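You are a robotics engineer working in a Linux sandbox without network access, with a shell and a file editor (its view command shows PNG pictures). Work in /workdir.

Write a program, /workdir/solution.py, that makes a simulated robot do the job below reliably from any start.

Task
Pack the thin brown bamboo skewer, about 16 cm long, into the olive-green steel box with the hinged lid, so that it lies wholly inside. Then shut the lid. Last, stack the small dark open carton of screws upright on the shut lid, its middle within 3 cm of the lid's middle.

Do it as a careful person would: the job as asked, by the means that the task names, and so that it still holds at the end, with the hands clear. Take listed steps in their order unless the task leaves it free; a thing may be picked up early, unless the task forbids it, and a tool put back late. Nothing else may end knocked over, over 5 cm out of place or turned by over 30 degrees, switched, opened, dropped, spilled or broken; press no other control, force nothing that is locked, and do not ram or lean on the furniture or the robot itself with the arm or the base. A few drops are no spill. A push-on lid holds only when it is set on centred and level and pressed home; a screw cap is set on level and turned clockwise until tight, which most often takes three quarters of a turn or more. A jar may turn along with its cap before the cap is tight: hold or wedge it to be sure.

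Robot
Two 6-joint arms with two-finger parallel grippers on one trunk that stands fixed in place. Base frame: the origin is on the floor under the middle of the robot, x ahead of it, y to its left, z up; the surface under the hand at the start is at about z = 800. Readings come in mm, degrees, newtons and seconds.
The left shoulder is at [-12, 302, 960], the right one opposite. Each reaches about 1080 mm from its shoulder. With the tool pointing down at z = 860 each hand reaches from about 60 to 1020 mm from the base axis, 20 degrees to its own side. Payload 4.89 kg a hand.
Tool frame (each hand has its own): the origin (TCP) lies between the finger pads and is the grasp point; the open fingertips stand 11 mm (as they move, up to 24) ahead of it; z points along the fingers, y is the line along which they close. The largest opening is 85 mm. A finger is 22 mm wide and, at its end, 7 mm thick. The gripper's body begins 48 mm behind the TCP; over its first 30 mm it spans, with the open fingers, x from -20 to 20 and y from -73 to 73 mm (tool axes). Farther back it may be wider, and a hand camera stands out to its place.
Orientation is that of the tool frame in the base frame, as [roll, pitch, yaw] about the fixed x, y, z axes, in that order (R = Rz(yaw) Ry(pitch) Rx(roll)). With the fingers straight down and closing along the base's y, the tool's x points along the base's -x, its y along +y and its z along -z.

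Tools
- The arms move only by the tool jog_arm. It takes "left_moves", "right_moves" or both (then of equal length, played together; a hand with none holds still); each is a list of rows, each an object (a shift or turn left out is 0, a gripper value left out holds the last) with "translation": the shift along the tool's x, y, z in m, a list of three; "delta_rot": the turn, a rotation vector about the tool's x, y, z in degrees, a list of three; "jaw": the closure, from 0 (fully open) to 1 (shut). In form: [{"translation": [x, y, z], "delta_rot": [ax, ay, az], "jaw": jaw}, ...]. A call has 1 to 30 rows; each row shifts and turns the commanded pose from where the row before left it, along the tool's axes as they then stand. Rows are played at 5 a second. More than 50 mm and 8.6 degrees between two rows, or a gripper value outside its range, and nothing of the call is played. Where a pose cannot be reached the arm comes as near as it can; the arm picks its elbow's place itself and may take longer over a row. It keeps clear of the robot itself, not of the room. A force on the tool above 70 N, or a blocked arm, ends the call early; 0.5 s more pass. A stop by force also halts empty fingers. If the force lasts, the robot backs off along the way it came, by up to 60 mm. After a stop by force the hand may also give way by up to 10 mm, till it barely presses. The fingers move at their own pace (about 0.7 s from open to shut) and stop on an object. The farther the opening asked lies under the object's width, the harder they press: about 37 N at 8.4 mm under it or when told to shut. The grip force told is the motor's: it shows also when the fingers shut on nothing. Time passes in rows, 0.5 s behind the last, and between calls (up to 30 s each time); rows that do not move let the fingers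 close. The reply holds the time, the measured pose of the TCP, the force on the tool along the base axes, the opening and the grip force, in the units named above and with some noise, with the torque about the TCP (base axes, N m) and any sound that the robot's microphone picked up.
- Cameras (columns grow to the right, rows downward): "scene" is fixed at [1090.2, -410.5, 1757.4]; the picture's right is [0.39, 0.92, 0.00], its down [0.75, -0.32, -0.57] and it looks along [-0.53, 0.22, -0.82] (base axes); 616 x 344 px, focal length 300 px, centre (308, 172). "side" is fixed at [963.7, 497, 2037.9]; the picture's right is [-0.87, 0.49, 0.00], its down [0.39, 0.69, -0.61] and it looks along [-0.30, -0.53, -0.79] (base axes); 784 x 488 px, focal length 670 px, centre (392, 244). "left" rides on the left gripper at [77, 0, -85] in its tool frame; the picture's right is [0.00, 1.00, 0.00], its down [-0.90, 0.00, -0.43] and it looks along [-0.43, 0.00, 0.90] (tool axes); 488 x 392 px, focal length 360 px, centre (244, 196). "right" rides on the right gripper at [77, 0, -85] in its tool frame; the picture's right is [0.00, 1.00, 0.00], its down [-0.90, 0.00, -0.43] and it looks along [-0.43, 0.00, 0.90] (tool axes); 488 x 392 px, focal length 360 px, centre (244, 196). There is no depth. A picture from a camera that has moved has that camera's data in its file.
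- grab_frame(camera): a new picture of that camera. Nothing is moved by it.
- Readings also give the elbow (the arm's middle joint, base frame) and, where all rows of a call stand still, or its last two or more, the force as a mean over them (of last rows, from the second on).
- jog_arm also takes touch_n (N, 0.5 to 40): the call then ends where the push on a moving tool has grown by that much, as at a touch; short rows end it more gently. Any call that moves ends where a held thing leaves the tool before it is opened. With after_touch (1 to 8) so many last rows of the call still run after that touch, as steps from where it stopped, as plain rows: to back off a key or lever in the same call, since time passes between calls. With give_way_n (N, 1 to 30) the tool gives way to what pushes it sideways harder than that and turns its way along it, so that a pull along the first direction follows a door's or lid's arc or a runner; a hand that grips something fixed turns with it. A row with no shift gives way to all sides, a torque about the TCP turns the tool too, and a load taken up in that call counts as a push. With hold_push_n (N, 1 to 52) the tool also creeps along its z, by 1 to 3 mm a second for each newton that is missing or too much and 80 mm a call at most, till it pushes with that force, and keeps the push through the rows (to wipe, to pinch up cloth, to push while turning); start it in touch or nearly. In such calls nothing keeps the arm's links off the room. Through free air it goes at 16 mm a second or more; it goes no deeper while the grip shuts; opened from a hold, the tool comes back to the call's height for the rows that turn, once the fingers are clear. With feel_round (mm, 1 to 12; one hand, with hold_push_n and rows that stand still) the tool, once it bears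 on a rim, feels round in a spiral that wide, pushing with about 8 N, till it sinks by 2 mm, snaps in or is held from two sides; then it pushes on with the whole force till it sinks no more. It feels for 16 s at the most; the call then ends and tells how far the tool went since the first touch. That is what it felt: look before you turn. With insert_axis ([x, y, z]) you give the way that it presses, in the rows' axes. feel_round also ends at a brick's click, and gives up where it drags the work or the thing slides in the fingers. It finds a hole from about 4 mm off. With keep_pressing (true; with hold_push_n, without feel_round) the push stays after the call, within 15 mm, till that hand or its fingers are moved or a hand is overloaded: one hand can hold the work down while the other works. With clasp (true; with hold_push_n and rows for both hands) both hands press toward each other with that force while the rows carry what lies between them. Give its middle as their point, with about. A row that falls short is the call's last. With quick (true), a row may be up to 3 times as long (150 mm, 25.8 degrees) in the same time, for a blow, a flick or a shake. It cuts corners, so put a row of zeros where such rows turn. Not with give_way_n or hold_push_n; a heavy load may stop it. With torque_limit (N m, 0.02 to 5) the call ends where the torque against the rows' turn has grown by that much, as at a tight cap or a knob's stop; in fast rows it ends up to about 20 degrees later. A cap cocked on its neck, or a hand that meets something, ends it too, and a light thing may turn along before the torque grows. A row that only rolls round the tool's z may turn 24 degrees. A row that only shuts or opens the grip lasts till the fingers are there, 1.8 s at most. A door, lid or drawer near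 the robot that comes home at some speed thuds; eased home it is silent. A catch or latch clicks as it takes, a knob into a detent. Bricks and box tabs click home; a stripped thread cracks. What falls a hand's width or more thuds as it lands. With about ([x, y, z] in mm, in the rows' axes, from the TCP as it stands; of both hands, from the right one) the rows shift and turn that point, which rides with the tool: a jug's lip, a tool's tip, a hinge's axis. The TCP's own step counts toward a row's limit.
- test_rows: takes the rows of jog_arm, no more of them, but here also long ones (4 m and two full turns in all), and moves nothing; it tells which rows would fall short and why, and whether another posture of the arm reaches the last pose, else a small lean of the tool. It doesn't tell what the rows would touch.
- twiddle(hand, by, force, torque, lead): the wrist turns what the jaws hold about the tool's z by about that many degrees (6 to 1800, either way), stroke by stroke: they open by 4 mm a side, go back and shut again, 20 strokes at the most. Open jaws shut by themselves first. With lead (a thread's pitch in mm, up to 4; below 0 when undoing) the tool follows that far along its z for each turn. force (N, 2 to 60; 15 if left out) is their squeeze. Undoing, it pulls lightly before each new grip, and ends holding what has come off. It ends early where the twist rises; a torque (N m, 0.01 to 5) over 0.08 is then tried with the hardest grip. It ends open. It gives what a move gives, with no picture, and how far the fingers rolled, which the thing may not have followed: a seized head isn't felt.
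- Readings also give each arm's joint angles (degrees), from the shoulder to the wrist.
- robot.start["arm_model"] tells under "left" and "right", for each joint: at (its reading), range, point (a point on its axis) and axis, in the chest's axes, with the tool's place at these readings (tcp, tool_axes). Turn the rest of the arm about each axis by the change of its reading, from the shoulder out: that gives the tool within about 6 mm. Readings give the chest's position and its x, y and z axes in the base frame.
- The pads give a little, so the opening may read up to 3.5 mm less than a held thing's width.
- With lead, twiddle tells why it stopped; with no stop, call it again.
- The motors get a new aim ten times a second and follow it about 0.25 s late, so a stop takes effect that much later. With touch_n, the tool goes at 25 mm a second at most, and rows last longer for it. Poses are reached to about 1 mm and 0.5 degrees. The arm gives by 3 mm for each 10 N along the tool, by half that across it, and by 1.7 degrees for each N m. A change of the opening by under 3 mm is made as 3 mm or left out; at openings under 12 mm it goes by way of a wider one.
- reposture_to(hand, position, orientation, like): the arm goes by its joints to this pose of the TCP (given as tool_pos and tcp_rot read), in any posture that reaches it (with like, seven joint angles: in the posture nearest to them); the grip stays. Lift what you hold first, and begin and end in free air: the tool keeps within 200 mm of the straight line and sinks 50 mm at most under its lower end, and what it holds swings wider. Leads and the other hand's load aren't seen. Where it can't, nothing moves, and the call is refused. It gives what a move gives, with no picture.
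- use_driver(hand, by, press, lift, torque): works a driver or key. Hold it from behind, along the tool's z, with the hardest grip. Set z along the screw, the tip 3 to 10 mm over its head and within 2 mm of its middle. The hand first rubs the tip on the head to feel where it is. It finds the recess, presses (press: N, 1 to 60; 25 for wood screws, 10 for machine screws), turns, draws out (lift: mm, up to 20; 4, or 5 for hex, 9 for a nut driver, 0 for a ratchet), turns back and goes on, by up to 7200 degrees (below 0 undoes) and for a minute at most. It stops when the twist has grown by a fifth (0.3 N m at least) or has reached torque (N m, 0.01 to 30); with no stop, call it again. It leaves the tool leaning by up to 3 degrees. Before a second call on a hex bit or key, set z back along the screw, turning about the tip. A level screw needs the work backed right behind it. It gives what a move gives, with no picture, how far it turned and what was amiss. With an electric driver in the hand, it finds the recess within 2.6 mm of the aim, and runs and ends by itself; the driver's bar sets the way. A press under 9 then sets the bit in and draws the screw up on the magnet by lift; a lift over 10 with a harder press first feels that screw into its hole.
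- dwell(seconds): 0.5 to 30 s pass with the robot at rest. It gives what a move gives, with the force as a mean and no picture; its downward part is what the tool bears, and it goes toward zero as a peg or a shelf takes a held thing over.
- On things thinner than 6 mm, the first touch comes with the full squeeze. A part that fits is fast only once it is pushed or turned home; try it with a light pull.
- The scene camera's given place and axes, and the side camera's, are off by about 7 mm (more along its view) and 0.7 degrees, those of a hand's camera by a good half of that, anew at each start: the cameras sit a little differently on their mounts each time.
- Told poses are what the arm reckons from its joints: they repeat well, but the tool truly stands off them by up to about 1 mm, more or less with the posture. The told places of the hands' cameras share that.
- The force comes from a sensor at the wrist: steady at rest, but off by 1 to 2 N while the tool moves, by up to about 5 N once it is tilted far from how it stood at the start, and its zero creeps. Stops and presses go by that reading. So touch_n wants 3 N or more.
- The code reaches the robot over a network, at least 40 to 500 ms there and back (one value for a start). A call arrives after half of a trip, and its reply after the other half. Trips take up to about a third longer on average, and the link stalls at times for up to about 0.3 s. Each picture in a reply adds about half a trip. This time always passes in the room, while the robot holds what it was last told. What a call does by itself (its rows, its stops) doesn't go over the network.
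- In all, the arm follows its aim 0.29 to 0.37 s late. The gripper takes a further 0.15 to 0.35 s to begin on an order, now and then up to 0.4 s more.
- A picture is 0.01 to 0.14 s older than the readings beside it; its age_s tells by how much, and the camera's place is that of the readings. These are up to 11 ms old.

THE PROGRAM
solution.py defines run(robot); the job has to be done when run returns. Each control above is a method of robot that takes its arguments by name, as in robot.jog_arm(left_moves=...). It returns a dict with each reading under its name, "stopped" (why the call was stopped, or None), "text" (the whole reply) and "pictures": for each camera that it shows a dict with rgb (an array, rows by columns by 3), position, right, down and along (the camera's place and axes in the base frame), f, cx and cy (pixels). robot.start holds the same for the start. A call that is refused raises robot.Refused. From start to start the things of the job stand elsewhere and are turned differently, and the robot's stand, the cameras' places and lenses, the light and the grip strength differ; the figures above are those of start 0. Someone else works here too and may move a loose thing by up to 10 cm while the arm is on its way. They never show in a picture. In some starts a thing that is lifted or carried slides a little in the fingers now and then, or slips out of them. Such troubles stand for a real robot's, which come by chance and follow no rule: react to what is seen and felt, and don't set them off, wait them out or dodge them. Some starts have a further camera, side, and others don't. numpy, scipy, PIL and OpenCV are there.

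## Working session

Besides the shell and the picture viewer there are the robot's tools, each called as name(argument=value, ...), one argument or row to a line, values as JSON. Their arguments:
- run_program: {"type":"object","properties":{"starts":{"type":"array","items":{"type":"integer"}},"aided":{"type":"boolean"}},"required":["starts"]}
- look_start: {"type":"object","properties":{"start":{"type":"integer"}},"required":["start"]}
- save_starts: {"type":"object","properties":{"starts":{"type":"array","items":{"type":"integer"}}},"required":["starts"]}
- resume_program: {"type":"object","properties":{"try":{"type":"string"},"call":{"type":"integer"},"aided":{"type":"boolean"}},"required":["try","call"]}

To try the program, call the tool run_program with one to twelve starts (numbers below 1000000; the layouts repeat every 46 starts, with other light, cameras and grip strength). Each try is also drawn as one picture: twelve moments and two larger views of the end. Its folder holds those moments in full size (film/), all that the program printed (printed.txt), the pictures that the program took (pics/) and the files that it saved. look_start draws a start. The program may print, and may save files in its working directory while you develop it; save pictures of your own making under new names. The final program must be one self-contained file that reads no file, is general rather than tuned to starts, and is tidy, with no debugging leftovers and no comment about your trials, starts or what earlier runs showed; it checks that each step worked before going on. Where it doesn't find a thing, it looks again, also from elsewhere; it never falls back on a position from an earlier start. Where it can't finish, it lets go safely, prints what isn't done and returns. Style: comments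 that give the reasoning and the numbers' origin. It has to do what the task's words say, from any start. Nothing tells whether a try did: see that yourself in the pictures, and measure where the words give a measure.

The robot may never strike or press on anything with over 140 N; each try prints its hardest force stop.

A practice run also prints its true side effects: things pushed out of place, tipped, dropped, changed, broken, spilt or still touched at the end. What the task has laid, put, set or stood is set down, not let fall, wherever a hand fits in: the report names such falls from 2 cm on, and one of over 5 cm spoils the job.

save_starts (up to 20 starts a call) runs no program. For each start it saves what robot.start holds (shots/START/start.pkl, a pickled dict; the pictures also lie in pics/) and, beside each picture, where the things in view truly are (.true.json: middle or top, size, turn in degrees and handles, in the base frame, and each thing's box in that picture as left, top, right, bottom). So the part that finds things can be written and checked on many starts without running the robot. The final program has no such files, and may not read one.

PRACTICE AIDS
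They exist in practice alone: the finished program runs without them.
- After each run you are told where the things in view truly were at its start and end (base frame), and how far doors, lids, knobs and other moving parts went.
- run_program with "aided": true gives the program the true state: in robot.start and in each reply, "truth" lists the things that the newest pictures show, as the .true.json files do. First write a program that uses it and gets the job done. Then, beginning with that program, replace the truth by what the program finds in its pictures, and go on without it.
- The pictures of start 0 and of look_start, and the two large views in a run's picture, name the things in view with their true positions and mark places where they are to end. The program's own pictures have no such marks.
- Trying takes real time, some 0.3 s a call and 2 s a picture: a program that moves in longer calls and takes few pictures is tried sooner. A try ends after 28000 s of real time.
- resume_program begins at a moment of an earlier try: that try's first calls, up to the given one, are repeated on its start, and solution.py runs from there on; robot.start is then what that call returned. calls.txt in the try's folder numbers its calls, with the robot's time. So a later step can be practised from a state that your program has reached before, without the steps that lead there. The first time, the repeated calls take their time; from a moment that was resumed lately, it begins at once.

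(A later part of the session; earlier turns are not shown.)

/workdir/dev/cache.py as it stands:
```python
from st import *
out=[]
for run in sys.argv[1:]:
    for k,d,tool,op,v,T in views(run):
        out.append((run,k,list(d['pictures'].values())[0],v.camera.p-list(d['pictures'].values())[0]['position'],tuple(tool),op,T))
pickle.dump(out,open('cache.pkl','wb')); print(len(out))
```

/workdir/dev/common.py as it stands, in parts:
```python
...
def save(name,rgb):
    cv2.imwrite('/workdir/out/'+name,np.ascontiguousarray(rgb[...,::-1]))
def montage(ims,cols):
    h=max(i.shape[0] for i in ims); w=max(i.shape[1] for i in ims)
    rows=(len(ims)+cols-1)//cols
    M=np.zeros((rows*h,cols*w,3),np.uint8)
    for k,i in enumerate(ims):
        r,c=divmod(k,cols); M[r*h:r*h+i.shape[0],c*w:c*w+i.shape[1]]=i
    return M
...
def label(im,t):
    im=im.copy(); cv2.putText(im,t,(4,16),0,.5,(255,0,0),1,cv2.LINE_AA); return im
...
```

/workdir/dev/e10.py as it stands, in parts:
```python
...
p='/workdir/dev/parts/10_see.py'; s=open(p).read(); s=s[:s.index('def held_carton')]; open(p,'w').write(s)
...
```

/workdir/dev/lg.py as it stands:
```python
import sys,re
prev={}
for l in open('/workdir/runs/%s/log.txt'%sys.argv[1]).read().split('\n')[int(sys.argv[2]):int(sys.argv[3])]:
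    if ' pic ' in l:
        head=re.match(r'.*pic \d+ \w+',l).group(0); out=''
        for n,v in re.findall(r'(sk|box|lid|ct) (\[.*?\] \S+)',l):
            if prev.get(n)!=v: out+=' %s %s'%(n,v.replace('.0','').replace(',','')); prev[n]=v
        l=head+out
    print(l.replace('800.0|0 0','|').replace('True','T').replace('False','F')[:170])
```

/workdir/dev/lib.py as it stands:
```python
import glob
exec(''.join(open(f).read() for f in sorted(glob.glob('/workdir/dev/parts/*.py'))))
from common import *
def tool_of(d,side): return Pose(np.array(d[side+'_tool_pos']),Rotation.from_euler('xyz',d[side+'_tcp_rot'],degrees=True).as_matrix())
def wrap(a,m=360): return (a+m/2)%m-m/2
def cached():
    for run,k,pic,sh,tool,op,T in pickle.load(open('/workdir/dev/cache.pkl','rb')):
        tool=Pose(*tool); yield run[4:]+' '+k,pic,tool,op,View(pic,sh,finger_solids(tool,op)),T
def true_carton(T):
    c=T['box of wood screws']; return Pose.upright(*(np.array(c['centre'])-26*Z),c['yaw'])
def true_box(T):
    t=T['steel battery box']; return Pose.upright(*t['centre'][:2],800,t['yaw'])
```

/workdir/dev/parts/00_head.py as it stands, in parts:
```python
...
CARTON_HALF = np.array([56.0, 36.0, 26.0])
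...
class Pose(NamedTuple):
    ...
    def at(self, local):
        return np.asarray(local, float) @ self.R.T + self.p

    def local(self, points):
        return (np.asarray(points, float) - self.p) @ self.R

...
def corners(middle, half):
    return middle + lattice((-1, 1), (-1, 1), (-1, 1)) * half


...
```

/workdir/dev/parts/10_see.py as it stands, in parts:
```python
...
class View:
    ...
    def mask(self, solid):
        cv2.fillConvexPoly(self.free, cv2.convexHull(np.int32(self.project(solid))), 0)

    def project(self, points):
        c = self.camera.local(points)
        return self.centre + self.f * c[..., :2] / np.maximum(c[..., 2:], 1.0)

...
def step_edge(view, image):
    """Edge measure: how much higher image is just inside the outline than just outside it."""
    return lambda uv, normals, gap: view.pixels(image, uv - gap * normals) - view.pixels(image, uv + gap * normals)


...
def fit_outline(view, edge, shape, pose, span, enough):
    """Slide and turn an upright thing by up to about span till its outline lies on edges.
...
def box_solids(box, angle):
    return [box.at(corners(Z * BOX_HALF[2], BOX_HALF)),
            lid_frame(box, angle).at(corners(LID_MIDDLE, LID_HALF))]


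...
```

run_program(
  starts=[5,6,7,10,28,15,44,40],
  aided=true,
)

```text
start 5: the program ran to its end; ended at 134 s after 60 calls; force stops 0; side effects: none; picture: runs/015_start5/film.png
truly, at the start (base frame, mm): long bamboo skewer middle [846.0, -34.0, 802.0], turned -51.0 degrees; steel battery box middle [472.0, 473.0, 842.0], turned -88.0 degrees; battery box lid middle [555.0, 476.0, 949.0], turned to 105.0 degrees (shut 0.0, open 105.0); box of wood screws middle [415.0, -244.0, 826.0], turned -90.0 degrees; radio transmitter middle [669.0, 560.0, 818.0], turned -90.0 degrees; flight battery middle [635.0, 300.0, 814.0], turned -90.0 degrees; blue battery plug middle [635.0, 171.0, 804.0], turned 0.0 degrees
truly, at the end (base frame, mm): long bamboo skewer middle [471.0, 469.0, 806.0], turned 92.0 degrees; steel battery box middle [471.0, 474.0, 842.0], turned -88.0 degrees; battery box lid middle [468.0, 474.0, 890.0], turned to -0.0 degrees (shut 0.0, open 105.0); box of wood screws middle [488.0, 472.0, 917.0], turned 92.0 degrees; purple battery plug middle [540.0, -589.0, 804.0], turned 0.0 degrees
truly, parts that move: battery box lid turns from 0 (shut) to 105 (open) degrees: 105 at the start, 0 to 105 on the way, -0 at the end; front left motor turns from 0 (shut) to 360 (open) degrees: -0 at the start, -0 to -0 on the way, -0 at the end; flight camera turns from 0 (shut) to 50 (open) degrees: 17 at the start, 17 to 17 on the way, 17 at the end; pitch stick turns from -26 (shut) to 26 (open) degrees: 0 at the start, 0 to 0 on the way, 0 at the end; radio power switch slides from 0 (shut) to 10 (open) mm: 0 at the start, 0 to 0 on the way, 0 at the end; arming switch slides from 0 (shut) to 10 (open) mm: 0 at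 the start, 0 to 0 on the way, 0 at the end; throttle stick turns from -26 (shut) to 26 (open) degrees: -26 at the start, -26 to -26 on the way, -26 at the end; beeper switch slides from 0 (shut) to 10 (open) mm: 0 at the start, 0 to 0 on the way, 0 at the end
Done: the skewer is packed, the lid shut and the carton stacked on it.

start 6: the program ran to its end; ended at 211 s after 88 calls; force stops 0; side effects: none; picture: runs/015_start6/film.png
truly, at the start (base frame, mm): long bamboo skewer middle [946.0, -84.0, 802.0], turned -51.0 degrees; steel battery box middle [561.0, 180.0, 842.0], turned -100.0 degrees; battery box lid middle [643.0, 166.0, 949.0], turned to 105.0 degrees (shut 0.0, open 105.0); box of wood screws middle [584.0, -231.0, 826.0], turned -90.0 degrees; arming switch middle [729.0, 470.0, 840.0], slid to 0.0 (shut 0.0, open 10.0); pitch stick middle [773.0, 467.0, 851.0], turned to 0.0 degrees (shut -26.0, open 26.0); flight battery middle [735.0, 250.0, 814.0], turned -90.0 degrees; radio power switch middle [777.0, 515.0, 840.0], slid to 0.0 (shut 0.0, open 10.0); beeper switch middle [729.0, 560.0, 840.0], slid to 0.0 (shut 0.0, open 10.0); throttle stick middle [764.0, 553.0, 849.0], turned to -26.0 degrees (shut -26.0, open 26.0)
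truly, at the end (base frame, mm): long bamboo skewer middle [557.0, 185.0, 806.0], turned -99.0 degrees; steel battery box middle [559.0, 181.0, 842.0], turned -100.0 degrees; battery box lid middle [557.0, 182.0, 890.0], turned to -0.0 degrees (shut 0.0, open 105.0); box of wood screws middle [576.0, 178.0, 917.0], turned 80.0 degrees; anticlockwise spare propeller middle [480.0, -510.0, 803.0], turned -96.0 degrees
truly, parts that move: battery box lid turns from 0 (shut) to 105 (open) degrees: 105 at the start, -0 to 105 on the way, -0 at the end; arming switch slides from 0 (shut) to 10 (open) mm: 0 at the start, 0 to 0 on the way, 0 at the end; pitch stick turns from -26 (shut) to 26 (open) degrees: 0 at the start, 0 to 0 on the way, 0 at the end; radio power switch slides from 0 (shut) to 10 (open) mm: 0 at the start, 0 to 0 on the way, 0 at the end; beeper switch slides from 0 (shut) to 10 (open) mm: 0 at the start, 0 to 0 on the way, 0 at the end; throttle stick turns from -26 (shut) to 26 (open) degrees: -26 at the start, -26 to -26 on the way, -26 at the end; front left motor turns from 0 (shut) to 360 (open) degrees: -0 at the start, -0 to -0 on the way, -0 at the end; flight camera turns from 0 (shut) to 50 (open) degrees: 17 at the start, 17 to 17 on the way, 17 at the end
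Done: the skewer is packed, the lid shut and the carton stacked on it.

start 7: the program ran to its end; ended at 274 s after 129 calls; force stops 0; side effects: screw box was dropped, not set down; picture: runs/015_start7/film.png
truly, at the start (base frame, mm): long bamboo skewer middle [946.0, -84.0, 802.0], turned -51.0 degrees; steel battery box middle [601.0, 36.0, 842.0], turned 64.0 degrees; battery box lid middle [527.0, 73.0, 949.0], turned to 105.0 degrees (shut 0.0, open 105.0); box of wood screws middle [618.0, -205.0, 826.0], turned -90.0 degrees
truly, at the end (base frame, mm): long bamboo skewer middle [606.0, 39.0, 806.0], turned -116.0 degrees; steel battery box middle [603.0, 36.0, 842.0], turned 64.0 degrees; battery box lid middle [605.0, 35.0, 890.0], turned to -0.0 degrees (shut 0.0, open 105.0); box of wood screws middle [588.0, 45.0, 917.0], turned -116.0 degrees; anticlockwise spare propeller middle [480.0, -510.0, 803.0], turned -96.0 degrees
truly, parts that move: battery box lid turns from 0 (shut) to 105 (open) degrees: 105 at the start, -0 to 105 on the way, -0 at the end; front left motor turns from 0 (shut) to 360 (open) degrees: -0 at the start, -0 to -0 on the way, -0 at the end; rear left motor turns from 0 (shut) to 360 (open) degrees: 0 at the start, 0 to 0 on the way, 0 at the end; flight camera turns from 0 (shut) to 50 (open) degrees: 17 at the start, 17 to 17 on the way, 17 at the end; arming switch slides from 0 (shut) to 10 (open) mm: 0 at the start, 0 to 0 on the way, 0 at the end; pitch stick turns from -26 (shut) to 26 (open) degrees: 0 at the start, 0 to 0 on the way, 0 at the end
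Setback: what the hand held has slipped out.
Setback: the carton has slipped out.
Done: the skewer is packed, the lid shut and the carton stacked on it.

start 10: the program ran to its end; ended at 213 s after 85 calls; force stops 0; side effects: none; picture: runs/015_start10/film.png
truly, at the start (base frame, mm): long bamboo skewer middle [946.0, -84.0, 802.0], turned -51.0 degrees; steel battery box middle [630.0, 281.0, 842.0], turned -83.0 degrees; battery box lid middle [712.0, 291.0, 949.0], turned to 105.0 degrees (shut 0.0, open 105.0); box of wood screws middle [589.0, -5.0, 826.0], turned -90.0 degrees
truly, at the end (base frame, mm): long bamboo skewer middle [628.0, 283.0, 806.0], turned -82.0 degrees; steel battery box middle [629.0, 280.0, 842.0], turned -82.0 degrees; battery box lid middle [626.0, 279.0, 890.0], turned to -0.0 degrees (shut 0.0, open 105.0); box of wood screws middle [646.0, 282.0, 917.0], turned 98.0 degrees; anticlockwise spare propeller middle [480.0, -510.0, 803.0], turned -96.0 degrees
truly, parts that move: battery box lid turns from 0 (shut) to 105 (open) degrees: 105 at the start, 0 to 105 on the way, -0 at the end; arming switch slides from 0 (shut) to 10 (open) mm: 0 at the start, 0 to 0 on the way, 0 at the end; pitch stick turns from -26 (shut) to 26 (open) degrees: 0 at the start, 0 to 0 on the way, 0 at the end; radio power switch slides from 0 (shut) to 10 (open) mm: 0 at the start, 0 to 0 on the way, 0 at the end; beeper switch slides from 0 (shut) to 10 (open) mm: 0 at the start, 0 to 0 on the way, 0 at the end; throttle stick turns from -26 (shut) to 26 (open) degrees: -26 at the start, -26 to -26 on the way, -26 at the end; flight camera turns from 0 (shut) to 50 (open) degrees: 17 at the start, 17 to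 17 on the way, 17 at the end; front left motor turns from 0 (shut) to 360 (open) degrees: -0 at the start, -0 to -0 on the way, -0 at the end
Done: the skewer is packed, the lid shut and the carton stacked on it.

start 28: the program ran to its end; ended at 159 s after 82 calls; force stops 0; side effects: none; picture: runs/015_start28/film.png
truly, at the start (base frame, mm): long bamboo skewer middle [896.0, -34.0, 802.0], turned -51.0 degrees; steel battery box middle [570.0, 123.0, 842.0], turned -81.0 degrees; battery box lid middle [652.0, 136.0, 949.0], turned to 105.0 degrees (shut 0.0, open 105.0); box of wood screws middle [446.0, 81.0, 826.0], turned -90.0 degrees; flight battery middle [685.0, 300.0, 814.0], turned -90.0 degrees
truly, at the end (base frame, mm): long bamboo skewer middle [571.0, 119.0, 806.0], turned 99.0 degrees; steel battery box middle [570.0, 122.0, 842.0], turned -81.0 degrees; battery box lid middle [568.0, 121.0, 890.0], turned to -0.0 degrees (shut 0.0, open 105.0); box of wood screws middle [587.0, 122.0, 917.0], turned -80.0 degrees
truly, parts that move: battery box lid turns from 0 (shut) to 105 (open) degrees: 105 at the start, -0 to 105 on the way, -0 at the end; front left motor turns from 0 (shut) to 360 (open) degrees: -0 at the start, -0 to -0 on the way, -0 at the end; flight camera turns from 0 (shut) to 50 (open) degrees: 17 at the start, 17 to 17 on the way, 17 at the end; rear left motor turns from 0 (shut) to 360 (open) degrees: 0 at the start, 0 to 0 on the way, 0 at the end; quadcopter battery connector turns from -10 (shut) to 60 (open) degrees: -0 at the start, -0 to -0 on the way, -0 at the end
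Done: the skewer is packed, the lid shut and the carton stacked on it.

start 15: the program ran to its end; ended at 195 s after 96 calls; force stops 0; side effects: none; picture: runs/015_start15/film.png
truly, at the start (base frame, mm): long bamboo skewer middle [946.0, -34.0, 802.0], turned -51.0 degrees; steel battery box middle [509.0, 4.0, 842.0], turned -11.0 degrees; battery box lid middle [524.0, 86.0, 949.0], turned to 105.0 degrees (shut 0.0, open 105.0); box of wood screws middle [670.0, -139.0, 826.0], turned -90.0 degrees
truly, at the end (base frame, mm): long bamboo skewer middle [505.0, 2.0, 806.0], turned -10.0 degrees; steel battery box middle [510.0, 1.0, 842.0], turned -10.0 degrees; battery box lid middle [509.0, -1.0, 890.0], turned to -0.0 degrees (shut 0.0, open 105.0); box of wood screws middle [515.0, 17.0, 917.0], turned 170.0 degrees
truly, parts that move: battery box lid turns from 0 (shut) to 105 (open) degrees: 105 at the start, -0 to 105 on the way, -0 at the end; front left motor turns from 0 (shut) to 360 (open) degrees: -0 at the start, -0 to -0 on the way, -0 at the end; rear left motor turns from 0 (shut) to 360 (open) degrees: 0 at the start, 0 to 0 on the way, 0 at the end; flight camera turns from 0 (shut) to 50 (open) degrees: 17 at the start, 17 to 17 on the way, 17 at the end
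Done: the skewer is packed, the lid shut and the carton stacked on it.

start 44: the program ran to its end; ended at 197 s after 89 calls; force stops 0; side effects: none; picture: runs/015_start44/film.png
truly, at the start (base frame, mm): long bamboo skewer middle [946.0, -84.0, 802.0], turned -51.0 degrees; steel battery box middle [611.0, -122.0, 842.0], turned -103.0 degrees; battery box lid middle [692.0, -140.0, 949.0], turned to 105.0 degrees (shut 0.0, open 105.0); box of wood screws middle [506.0, -361.0, 826.0], turned -90.0 degrees; flight battery middle [640.0, -510.0, 814.0], turned -90.0 degrees; clockwise spare propeller middle [540.0, -510.0, 803.0], turned -78.0 degrees; anticlockwise spare propeller middle [480.0, -510.0, 803.0], turned -96.0 degrees; flight battery middle [740.0, -510.0, 814.0], turned -90.0 degrees; red lead of the purple battery middle [651.0, -585.0, 804.0]; black lead of the purple battery middle [661.0, -585.0, 803.0]; purple battery plug middle [640.0, -638.0, 804.0], turned 0.0 degrees; red lead of the green battery middle [751.0, -585.0, 804.0]; black lead of the green battery middle [761.0, -585.0, 803.0]; charger go key middle [872.0, -550.0, 855.0], slid to -0.0 (shut 0.0, open 2.0)
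truly, at the end (base frame, mm): long bamboo skewer middle [610.0, -117.0, 806.0], turned -103.0 degrees; steel battery box middle [609.0, -121.0, 842.0], turned -103.0 degrees; battery box lid middle [607.0, -121.0, 890.0], turned to -0.0 degrees (shut 0.0, open 105.0); box of wood screws middle [625.0, -129.0, 917.0], turned 77.0 degrees; anticlockwise spare propeller middle [480.0, -510.0, 803.0], turned -96.0 degrees
truly, parts that move: battery box lid turns from 0 (shut) to 105 (open) degrees: 105 at the start, -0 to 105 on the way, -0 at the end; charger go key slides from 0 (shut) to 2 (open) mm: -0 at the start, -0 to -0 on the way, -0 at the end; front left motor turns from 0 (shut) to 360 (open) degrees: -0 at the start, -0 to -0 on the way, -0 at the end; rear left motor turns from 0 (shut) to 360 (open) degrees: 0 at the start, 0 to 0 on the way, 0 at the end; flight camera turns from 0 (shut) to 50 (open) degrees: 17 at the start, 17 to 17 on the way, 17 at the end; pitch stick turns from -26 (shut) to 26 (open) degrees: 0 at the start, 0 to 0 on the way, 0 at the end; quadcopter battery connector turns from -10 (shut) to 60 (open) degrees: -0 at the start, -0 to -0 on the way, -0 at the end
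Setback: what the hand held has slipped out.
Done: the skewer is packed, the lid shut and the carton stacked on it.

start 40: the program ran to its end; ended at 370 s after 142 calls; force stops 0; side effects: none; picture: runs/015_start40/film.png
truly, at the start (base frame, mm): long bamboo skewer middle [846.0, -84.0, 802.0], turned -51.0 degrees; steel battery box middle [507.0, 491.0, 842.0], turned 88.0 degrees; battery box lid middle [424.0, 494.0, 949.0], turned to 105.0 degrees (shut 0.0, open 105.0); box of wood screws middle [535.0, 83.0, 826.0], turned -90.0 degrees; beeper switch middle [629.0, 560.0, 840.0], slid to 0.0 (shut 0.0, open 10.0); arming switch middle [629.0, 470.0, 840.0], slid to 0.0 (shut 0.0, open 10.0); throttle stick middle [664.0, 553.0, 849.0], turned to -26.0 degrees (shut -26.0, open 26.0); pitch stick middle [673.0, 467.0, 851.0], turned to 0.0 degrees (shut -26.0, open 26.0); radio power switch middle [677.0, 515.0, 840.0], slid to 0.0 (shut 0.0, open 10.0); radio transmitter middle [669.0, 510.0, 818.0], turned -90.0 degrees; circuit board middle [615.0, 680.0, 804.0], turned -90.0 degrees; stubby screwdriver middle [510.0, 770.0, 816.0], turned -110.0 degrees
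truly, at the end (base frame, mm): long bamboo skewer middle [512.0, 489.0, 806.0], turned -95.0 degrees; steel battery box middle [512.0, 486.0, 842.0], turned 86.0 degrees; battery box lid middle [514.0, 486.0, 890.0], turned to -0.0 degrees (shut 0.0, open 105.0); box of wood screws middle [495.0, 489.0, 917.0], turned -94.0 degrees; anticlockwise spare propeller middle [380.0, -510.0, 803.0], turned -96.0 degrees; clockwise spare propeller middle [440.0, -510.0, 803.0], turned -78.0 degrees; purple battery plug middle [540.0, -639.0, 804.0], turned 0.0 degrees
truly, parts that move: battery box lid turns from 0 (shut) to 105 (open) degrees: 105 at the start, -0 to 105 on the way, -0 at the end; beeper switch slides from 0 (shut) to 10 (open) mm: 0 at the start, 0 to 0 on the way, 0 at the end; arming switch slides from 0 (shut) to 10 (open) mm: 0 at the start, 0 to 0 on the way, 0 at the end; throttle stick turns from -26 (shut) to 26 (open) degrees: -26 at the start, -26 to -26 on the way, -26 at the end; pitch stick turns from -26 (shut) to 26 (open) degrees: 0 at the start, 0 to 0 on the way, 0 at the end; radio power switch slides from 0 (shut) to 10 (open) mm: 0 at the start, 0 to 0 on the way, 0 at the end; front left motor turns from 0 (shut) to 360 (open) degrees: -0 at the start, -0 to -0 on the way, -0 at the end; rear left motor turns from 0 (shut) to 360 (open) degrees: 0 at the start, 0 to 0 on the way, 0 at the end
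Setback: the skewer was not found.
Setback: the skewer was not found.
Setback: the skewer was not found.
Done: the skewer is packed, the lid shut and the carton stacked on it.
```

```bash
cd /workdir/dev; python3 sm.py 015; python3 lg.py 015_start7 0 300 | tail -36 | cut -c1-150; python3 lg.py 015_start40 0 24 | cut -c1-150; python3 lg.py 015_start44 0 24 | cut -c1-150
```

```text
015_start10 sk [-3. -1.] ct [ 0. 17.] d=20 z=917 pics 16 relay  box 1.0 last 0.94 212.5 cpu 4.84
015_start15 sk [-5.  0.] ct [ 2. 17.] d=19 z=917 pics 20 relay  box 0.89 last 0.97 195.3 cpu 5.24
015_start28 sk [3. 1.] ct [ 3. 17.] d=19 z=917 pics 16  nudge box 0.92 last 1.0 158.7 cpu 4.91
015_start40 sk [3. 0.] ct [ 2. 17.] d=19 z=917 pics 46   box 0.99 last 0.8 369.3 cpu 9.87
015_start44 sk [-4.  0.] ct [ 4. 17.] d=20 z=917 pics 17 relay  box 0.99 last 1.0 196.5 cpu 5.27
      52.7    !! [] stopped in row 1 (left hand): the held thing left the tool; the commanded pose is now the measured one
015_start5 sk [ 5. -0.] ct [ 3. 17.] d=20 z=917 pics 12   box 0.95 last 1.0 134.4 cpu 3.09
015_start6 sk [-4. -3.] ct [ 0. 17.] d=19 z=917 pics 16 relay  box 0.91 last 1.0 210.6 cpu 4.69
015_start7 sk [ 4. -1.] ct [ 2. 17.] d=20 z=917 pics 26 relay  box 0.91 last 0.79 274.0 cpu 7.59
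      78.0    !! [] stopped in row 9 (left hand): the held thing left the tool; the commanded pose is now the measured one
158.9 box (603.5 36.0 | 64.7) 1.00 0.00
162.2   pic 15 left
162.2 carton (617.1 -205.4 | 90.3) 1.00
162.2 refit (604.8 43.8 | 64.3) 0.98 0.00
162.2 take left (617.1 -205.4 830.0|180 0 90.3) (0.0 0.0 30.0|180 0 0.0)
166.6   pic 16 left
166.6 last (618.5 -206.3 | 90.4) 0.94
174.0 width 72.00
180.5   pic 17 left ct [604 86 1015] -116
180.5 held (0.0 0.0 30.0|180 0 0.0)
180.5 refit (603.8 36.1 | 64.4) 0.54 0.00
190.7   pic 18 right ct [398 618 1217] 31
190.7 box (602.2 38.0 | 64.3) 1.00 0.00
201.1   pic 19 left ct [603 81 1005] -116
201.1 held (0.0 0.0 30.0|180 0 0.0)
201.1 refit (603.9 36.3 | 64.4) 0.56 0.00
211.2   pic 20 right ct [395 618 1211] 31
211.2 box (602.9 38.8 | 64.4) 1.00 0.00
226.9   pic 21 left box [603 36 842] 64 lid [605 35 890] -0 ct [603 78 917] -111
226.9 box (605.7 34.6 | 64.7) 0.99 0.00
230.8   pic 22 left
230.8 carton (605.2 79.0 891.0|0 0 69.6) 0.96
230.8 refit (606.9 38.4 | 65.0) 0.91 0.00
230.8 take left (612.2 97.7 921.0|180 0 69.6) (20.0 0.0 30.0|180 0 0.0)
239.0   pic 23 left
239.0 last (602.9 76.9 891.0|0 0 69.5) 0.79
246.6 width 72.00
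251.7   pic 24 left ct [598 61 1016] -115
251.7 held (20.0 0.0 30.0|180 0 0.0)
251.7 refit (603.6 36.2 | 64.4) 0.64 0.00
261.4 touch (597.1 61.4 921.7|180 0 64.3) (596.9 61.6 921.0|180 0 64.4)
269.2   pic 25 left ct [588 45 917] -116
269.2 carton (589.3 43.7 891.0|0 0 64.9) 0.84
269.2 refit (606.0 35.0 | 64.8) 1.00 0.00
274.0 cpu 7.59

6.8   pic 0 left sk [846 -84 802] -51 box [507 491 842] 88 lid [424 494 949] 105 ct [535 83 826] -90
6.8 box (507.9 488.7 | 87.7) 1.00 105.00
12.8   pic 1 left
12.8 sticks [[(848.4 -89.6 | -51.1) 146 [T T]]]
12.8 take left (812.6 -45.3 824.8|180 0 128.9) (57.0 0.0 24.8|180 0 0.0)
18.6   pic 2 left
18.6 last [[(840.4 -79.5 | -51.2) 130.00 [T F]]]
28.8 width 4.00
39.0   pic 3 left sk [508 495 1045] -92
39.0 held (57.0 0.0 24.8|180 0 0.0)
39.0 refit (505.5 487.6 | 86.7) 0.96 105.00
49.0 touch (510.0 544.4 829.4|179 -0 86.8) (508.7 544.5 828.8|180 0 86.7)
59.5   pic 4 left sk [507 494 806] -93 box [508 491 842] 88 lid [425 494 949] 105
59.5 sticks []
65.5   pic 5 left
65.5 sticks []
67.5   pic 6 left
67.5 sticks []
69.5   pic 7 left
69.5 sticks []
74.2   pic 8 left
83.2   pic 9 right
89.9   pic 10 left
93.3   pic 11 left
7.2   pic 0 right sk [946 -84 802] -51 box [611 -122 842] -103 lid [692 -140 949] 105 ct [506 -361 826] -90
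7.2 box (609.6 -124.1 | -102.9) 1.00 105.00
10.4   pic 1 right
10.4 sticks [[(947.2 -90.4 | -50.9) 146 [T T]]]
12.9   pic 2 right
12.9 relay (560.0 120.0 | 0.0)
12.9 take left (912.2 -47.4 826.4|180 -18 -50.9) (-55.5 0.0 26.4|180 -18 0.0)
25.3   pic 3 left
25.3 last [[(935.4 -70.6 | -50.3) 118.00 [T F]]]
32.8 width 4.00
48.3   pic 4 left sk [555 120 1036] 0
48.3 held (-55.5 0.0 26.4|180 -18 0.0)
52.7    !! [] stopped in row 1 (left hand): the held thing left the tool; the commanded pose is now the measured one
57.7   pic 5 left sk [555 120 802] 0
57.7 box (609.8 -122.1 | -102.5) 1.00 105.00
61.5   pic 6 left
61.5 sticks [[(556.6 121.0 | 0.2) 149 [T T]]]
61.5 take left (613.6 121.3 824.8|180 0 0.2) (57.0 0.0 24.8|180 0 0.0)
68.9   pic 7 left
68.9 last [[(561.1 120.1 | 0.2) 141.00 [F T]]]
76.3 width 4.00
89.3   pic 8 left sk [611 -121 1041] -103
89.3 held (57.0 0.0 24.8|180 0 0.0)
89.3 refit (611.5 -120.8 | -103.1) 0.97 105.00
```

```bash
cd /workdir/dev; python3 cache.py 013_start{20,3,4,43} 014_start{0,1,5,6,7,9,10,28} 015_start{5,6,7,10,28,15,44,40}; cat > q.py <<'EOF'
from lib import *
ims=[]
for name,pic,tool,op,v,T in cached():
    if 60<op<80:
        c=true_carton(T); b=true_box(T)
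        if np.linalg.norm(c.p-b.p)>260: continue
        v.mask(c.at(corners(Z*26,CARTON_HALF+1)))
        edge = step_edge(v, 0.6 * v.olive + 0.8 * np.clip(1 - v.light, 0, 0.7))
        f,found,loc=fit_outline(v,edge,lambda p:box_solids(p,0),b,10,.5)
        print(name,len(found),np.mean(found>.25).round(2),np.percentile(found,[10,30,50]).round(2),b.local(f.p).round(1)[:2],c.p[2])
        if np.mean(found>.25)<.8:
            im=pic['rgb'].copy()
            for uv,x in zip(v.project(f.at(loc)),found): cv2.circle(im,tuple(np.int32(uv+.5)),1,(0,0,255) if x>.25 else (255,0,0),-1)
            ims.append(label(im,name))
    if name in('start40 g04_left','start40 g05_left'): ims.append(label(pic['rgb'],name)); ims.append(np.uint8(np.repeat(v.brown[...,None],3,2)*800))
save('m.png',montage(ims[:12],4))
EOF
python3 q.py
```

```text
643
start20 g16_right 97 1.0 [0.76 0.81 0.85] [-1.3  2.1] 986.0
start3 g18_right 99 1.0 [0.38 0.43 0.74] [-0.2  1.9] 990.0
start4 g11_left 100 0.98 [0.28 0.37 0.53] [-0.8 -1.1] 991.0
start43 g17_right 79 0.71 [0.   0.25 0.37] [-0.6 -0.7] 990.0
start0 g10_right 100 0.99 [0.49 0.53 0.57] [ 2.  -0.5] 991.0
start0 g12_right 67 0.99 [0.52 0.57 0.7 ] [ 1.4 -0.6] 991.0
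start0 g14_right 101 0.99 [0.43 0.54 0.58] [ 2.2 -0.5] 992.0
start0 g22_left 95 0.8 [0.   0.51 0.57] [ 3.3 -0.4] 991.0
start1 g22_left 95 0.99 [0.53 0.66 0.73] [1.  0.5] 991.0
start5 g10_left 63 0.94 [0.27 0.37 0.45] [ 0.5 -0.3] 994.0
start6 g14_left 61 0.85 [0.12 0.34 0.41] [-1.6  0.5] 990.0
start7 g17_left 59 0.53 [0.13 0.17 0.26] [0.  0.3] 989.0
start7 g19_left 64 0.53 [0.1  0.16 0.26] [0.2 0.3] 979.0
start7 g24_left 83 0.65 [0.12 0.2  0.69] [ 0.5 -0.4] 990.0
start10 g14_left 101 0.9 [0.25 0.49 0.69] [-0.5 -0.2] 990.0
start28 g14_left 121 0.93 [0.34 0.65 0.75] [2.3 0.3] 990.0
start15 g18_left 62 1.0 [0.8  0.81 0.87] [0.3 0.1] 989.0
start44 g15_right 66 0.85 [0.23 0.31 0.42] [1.9 0.3] 992.0
start40 g44_left 68 0.96 [0.3  0.41 0.57] [-0.6 -0.3] 991.0
```

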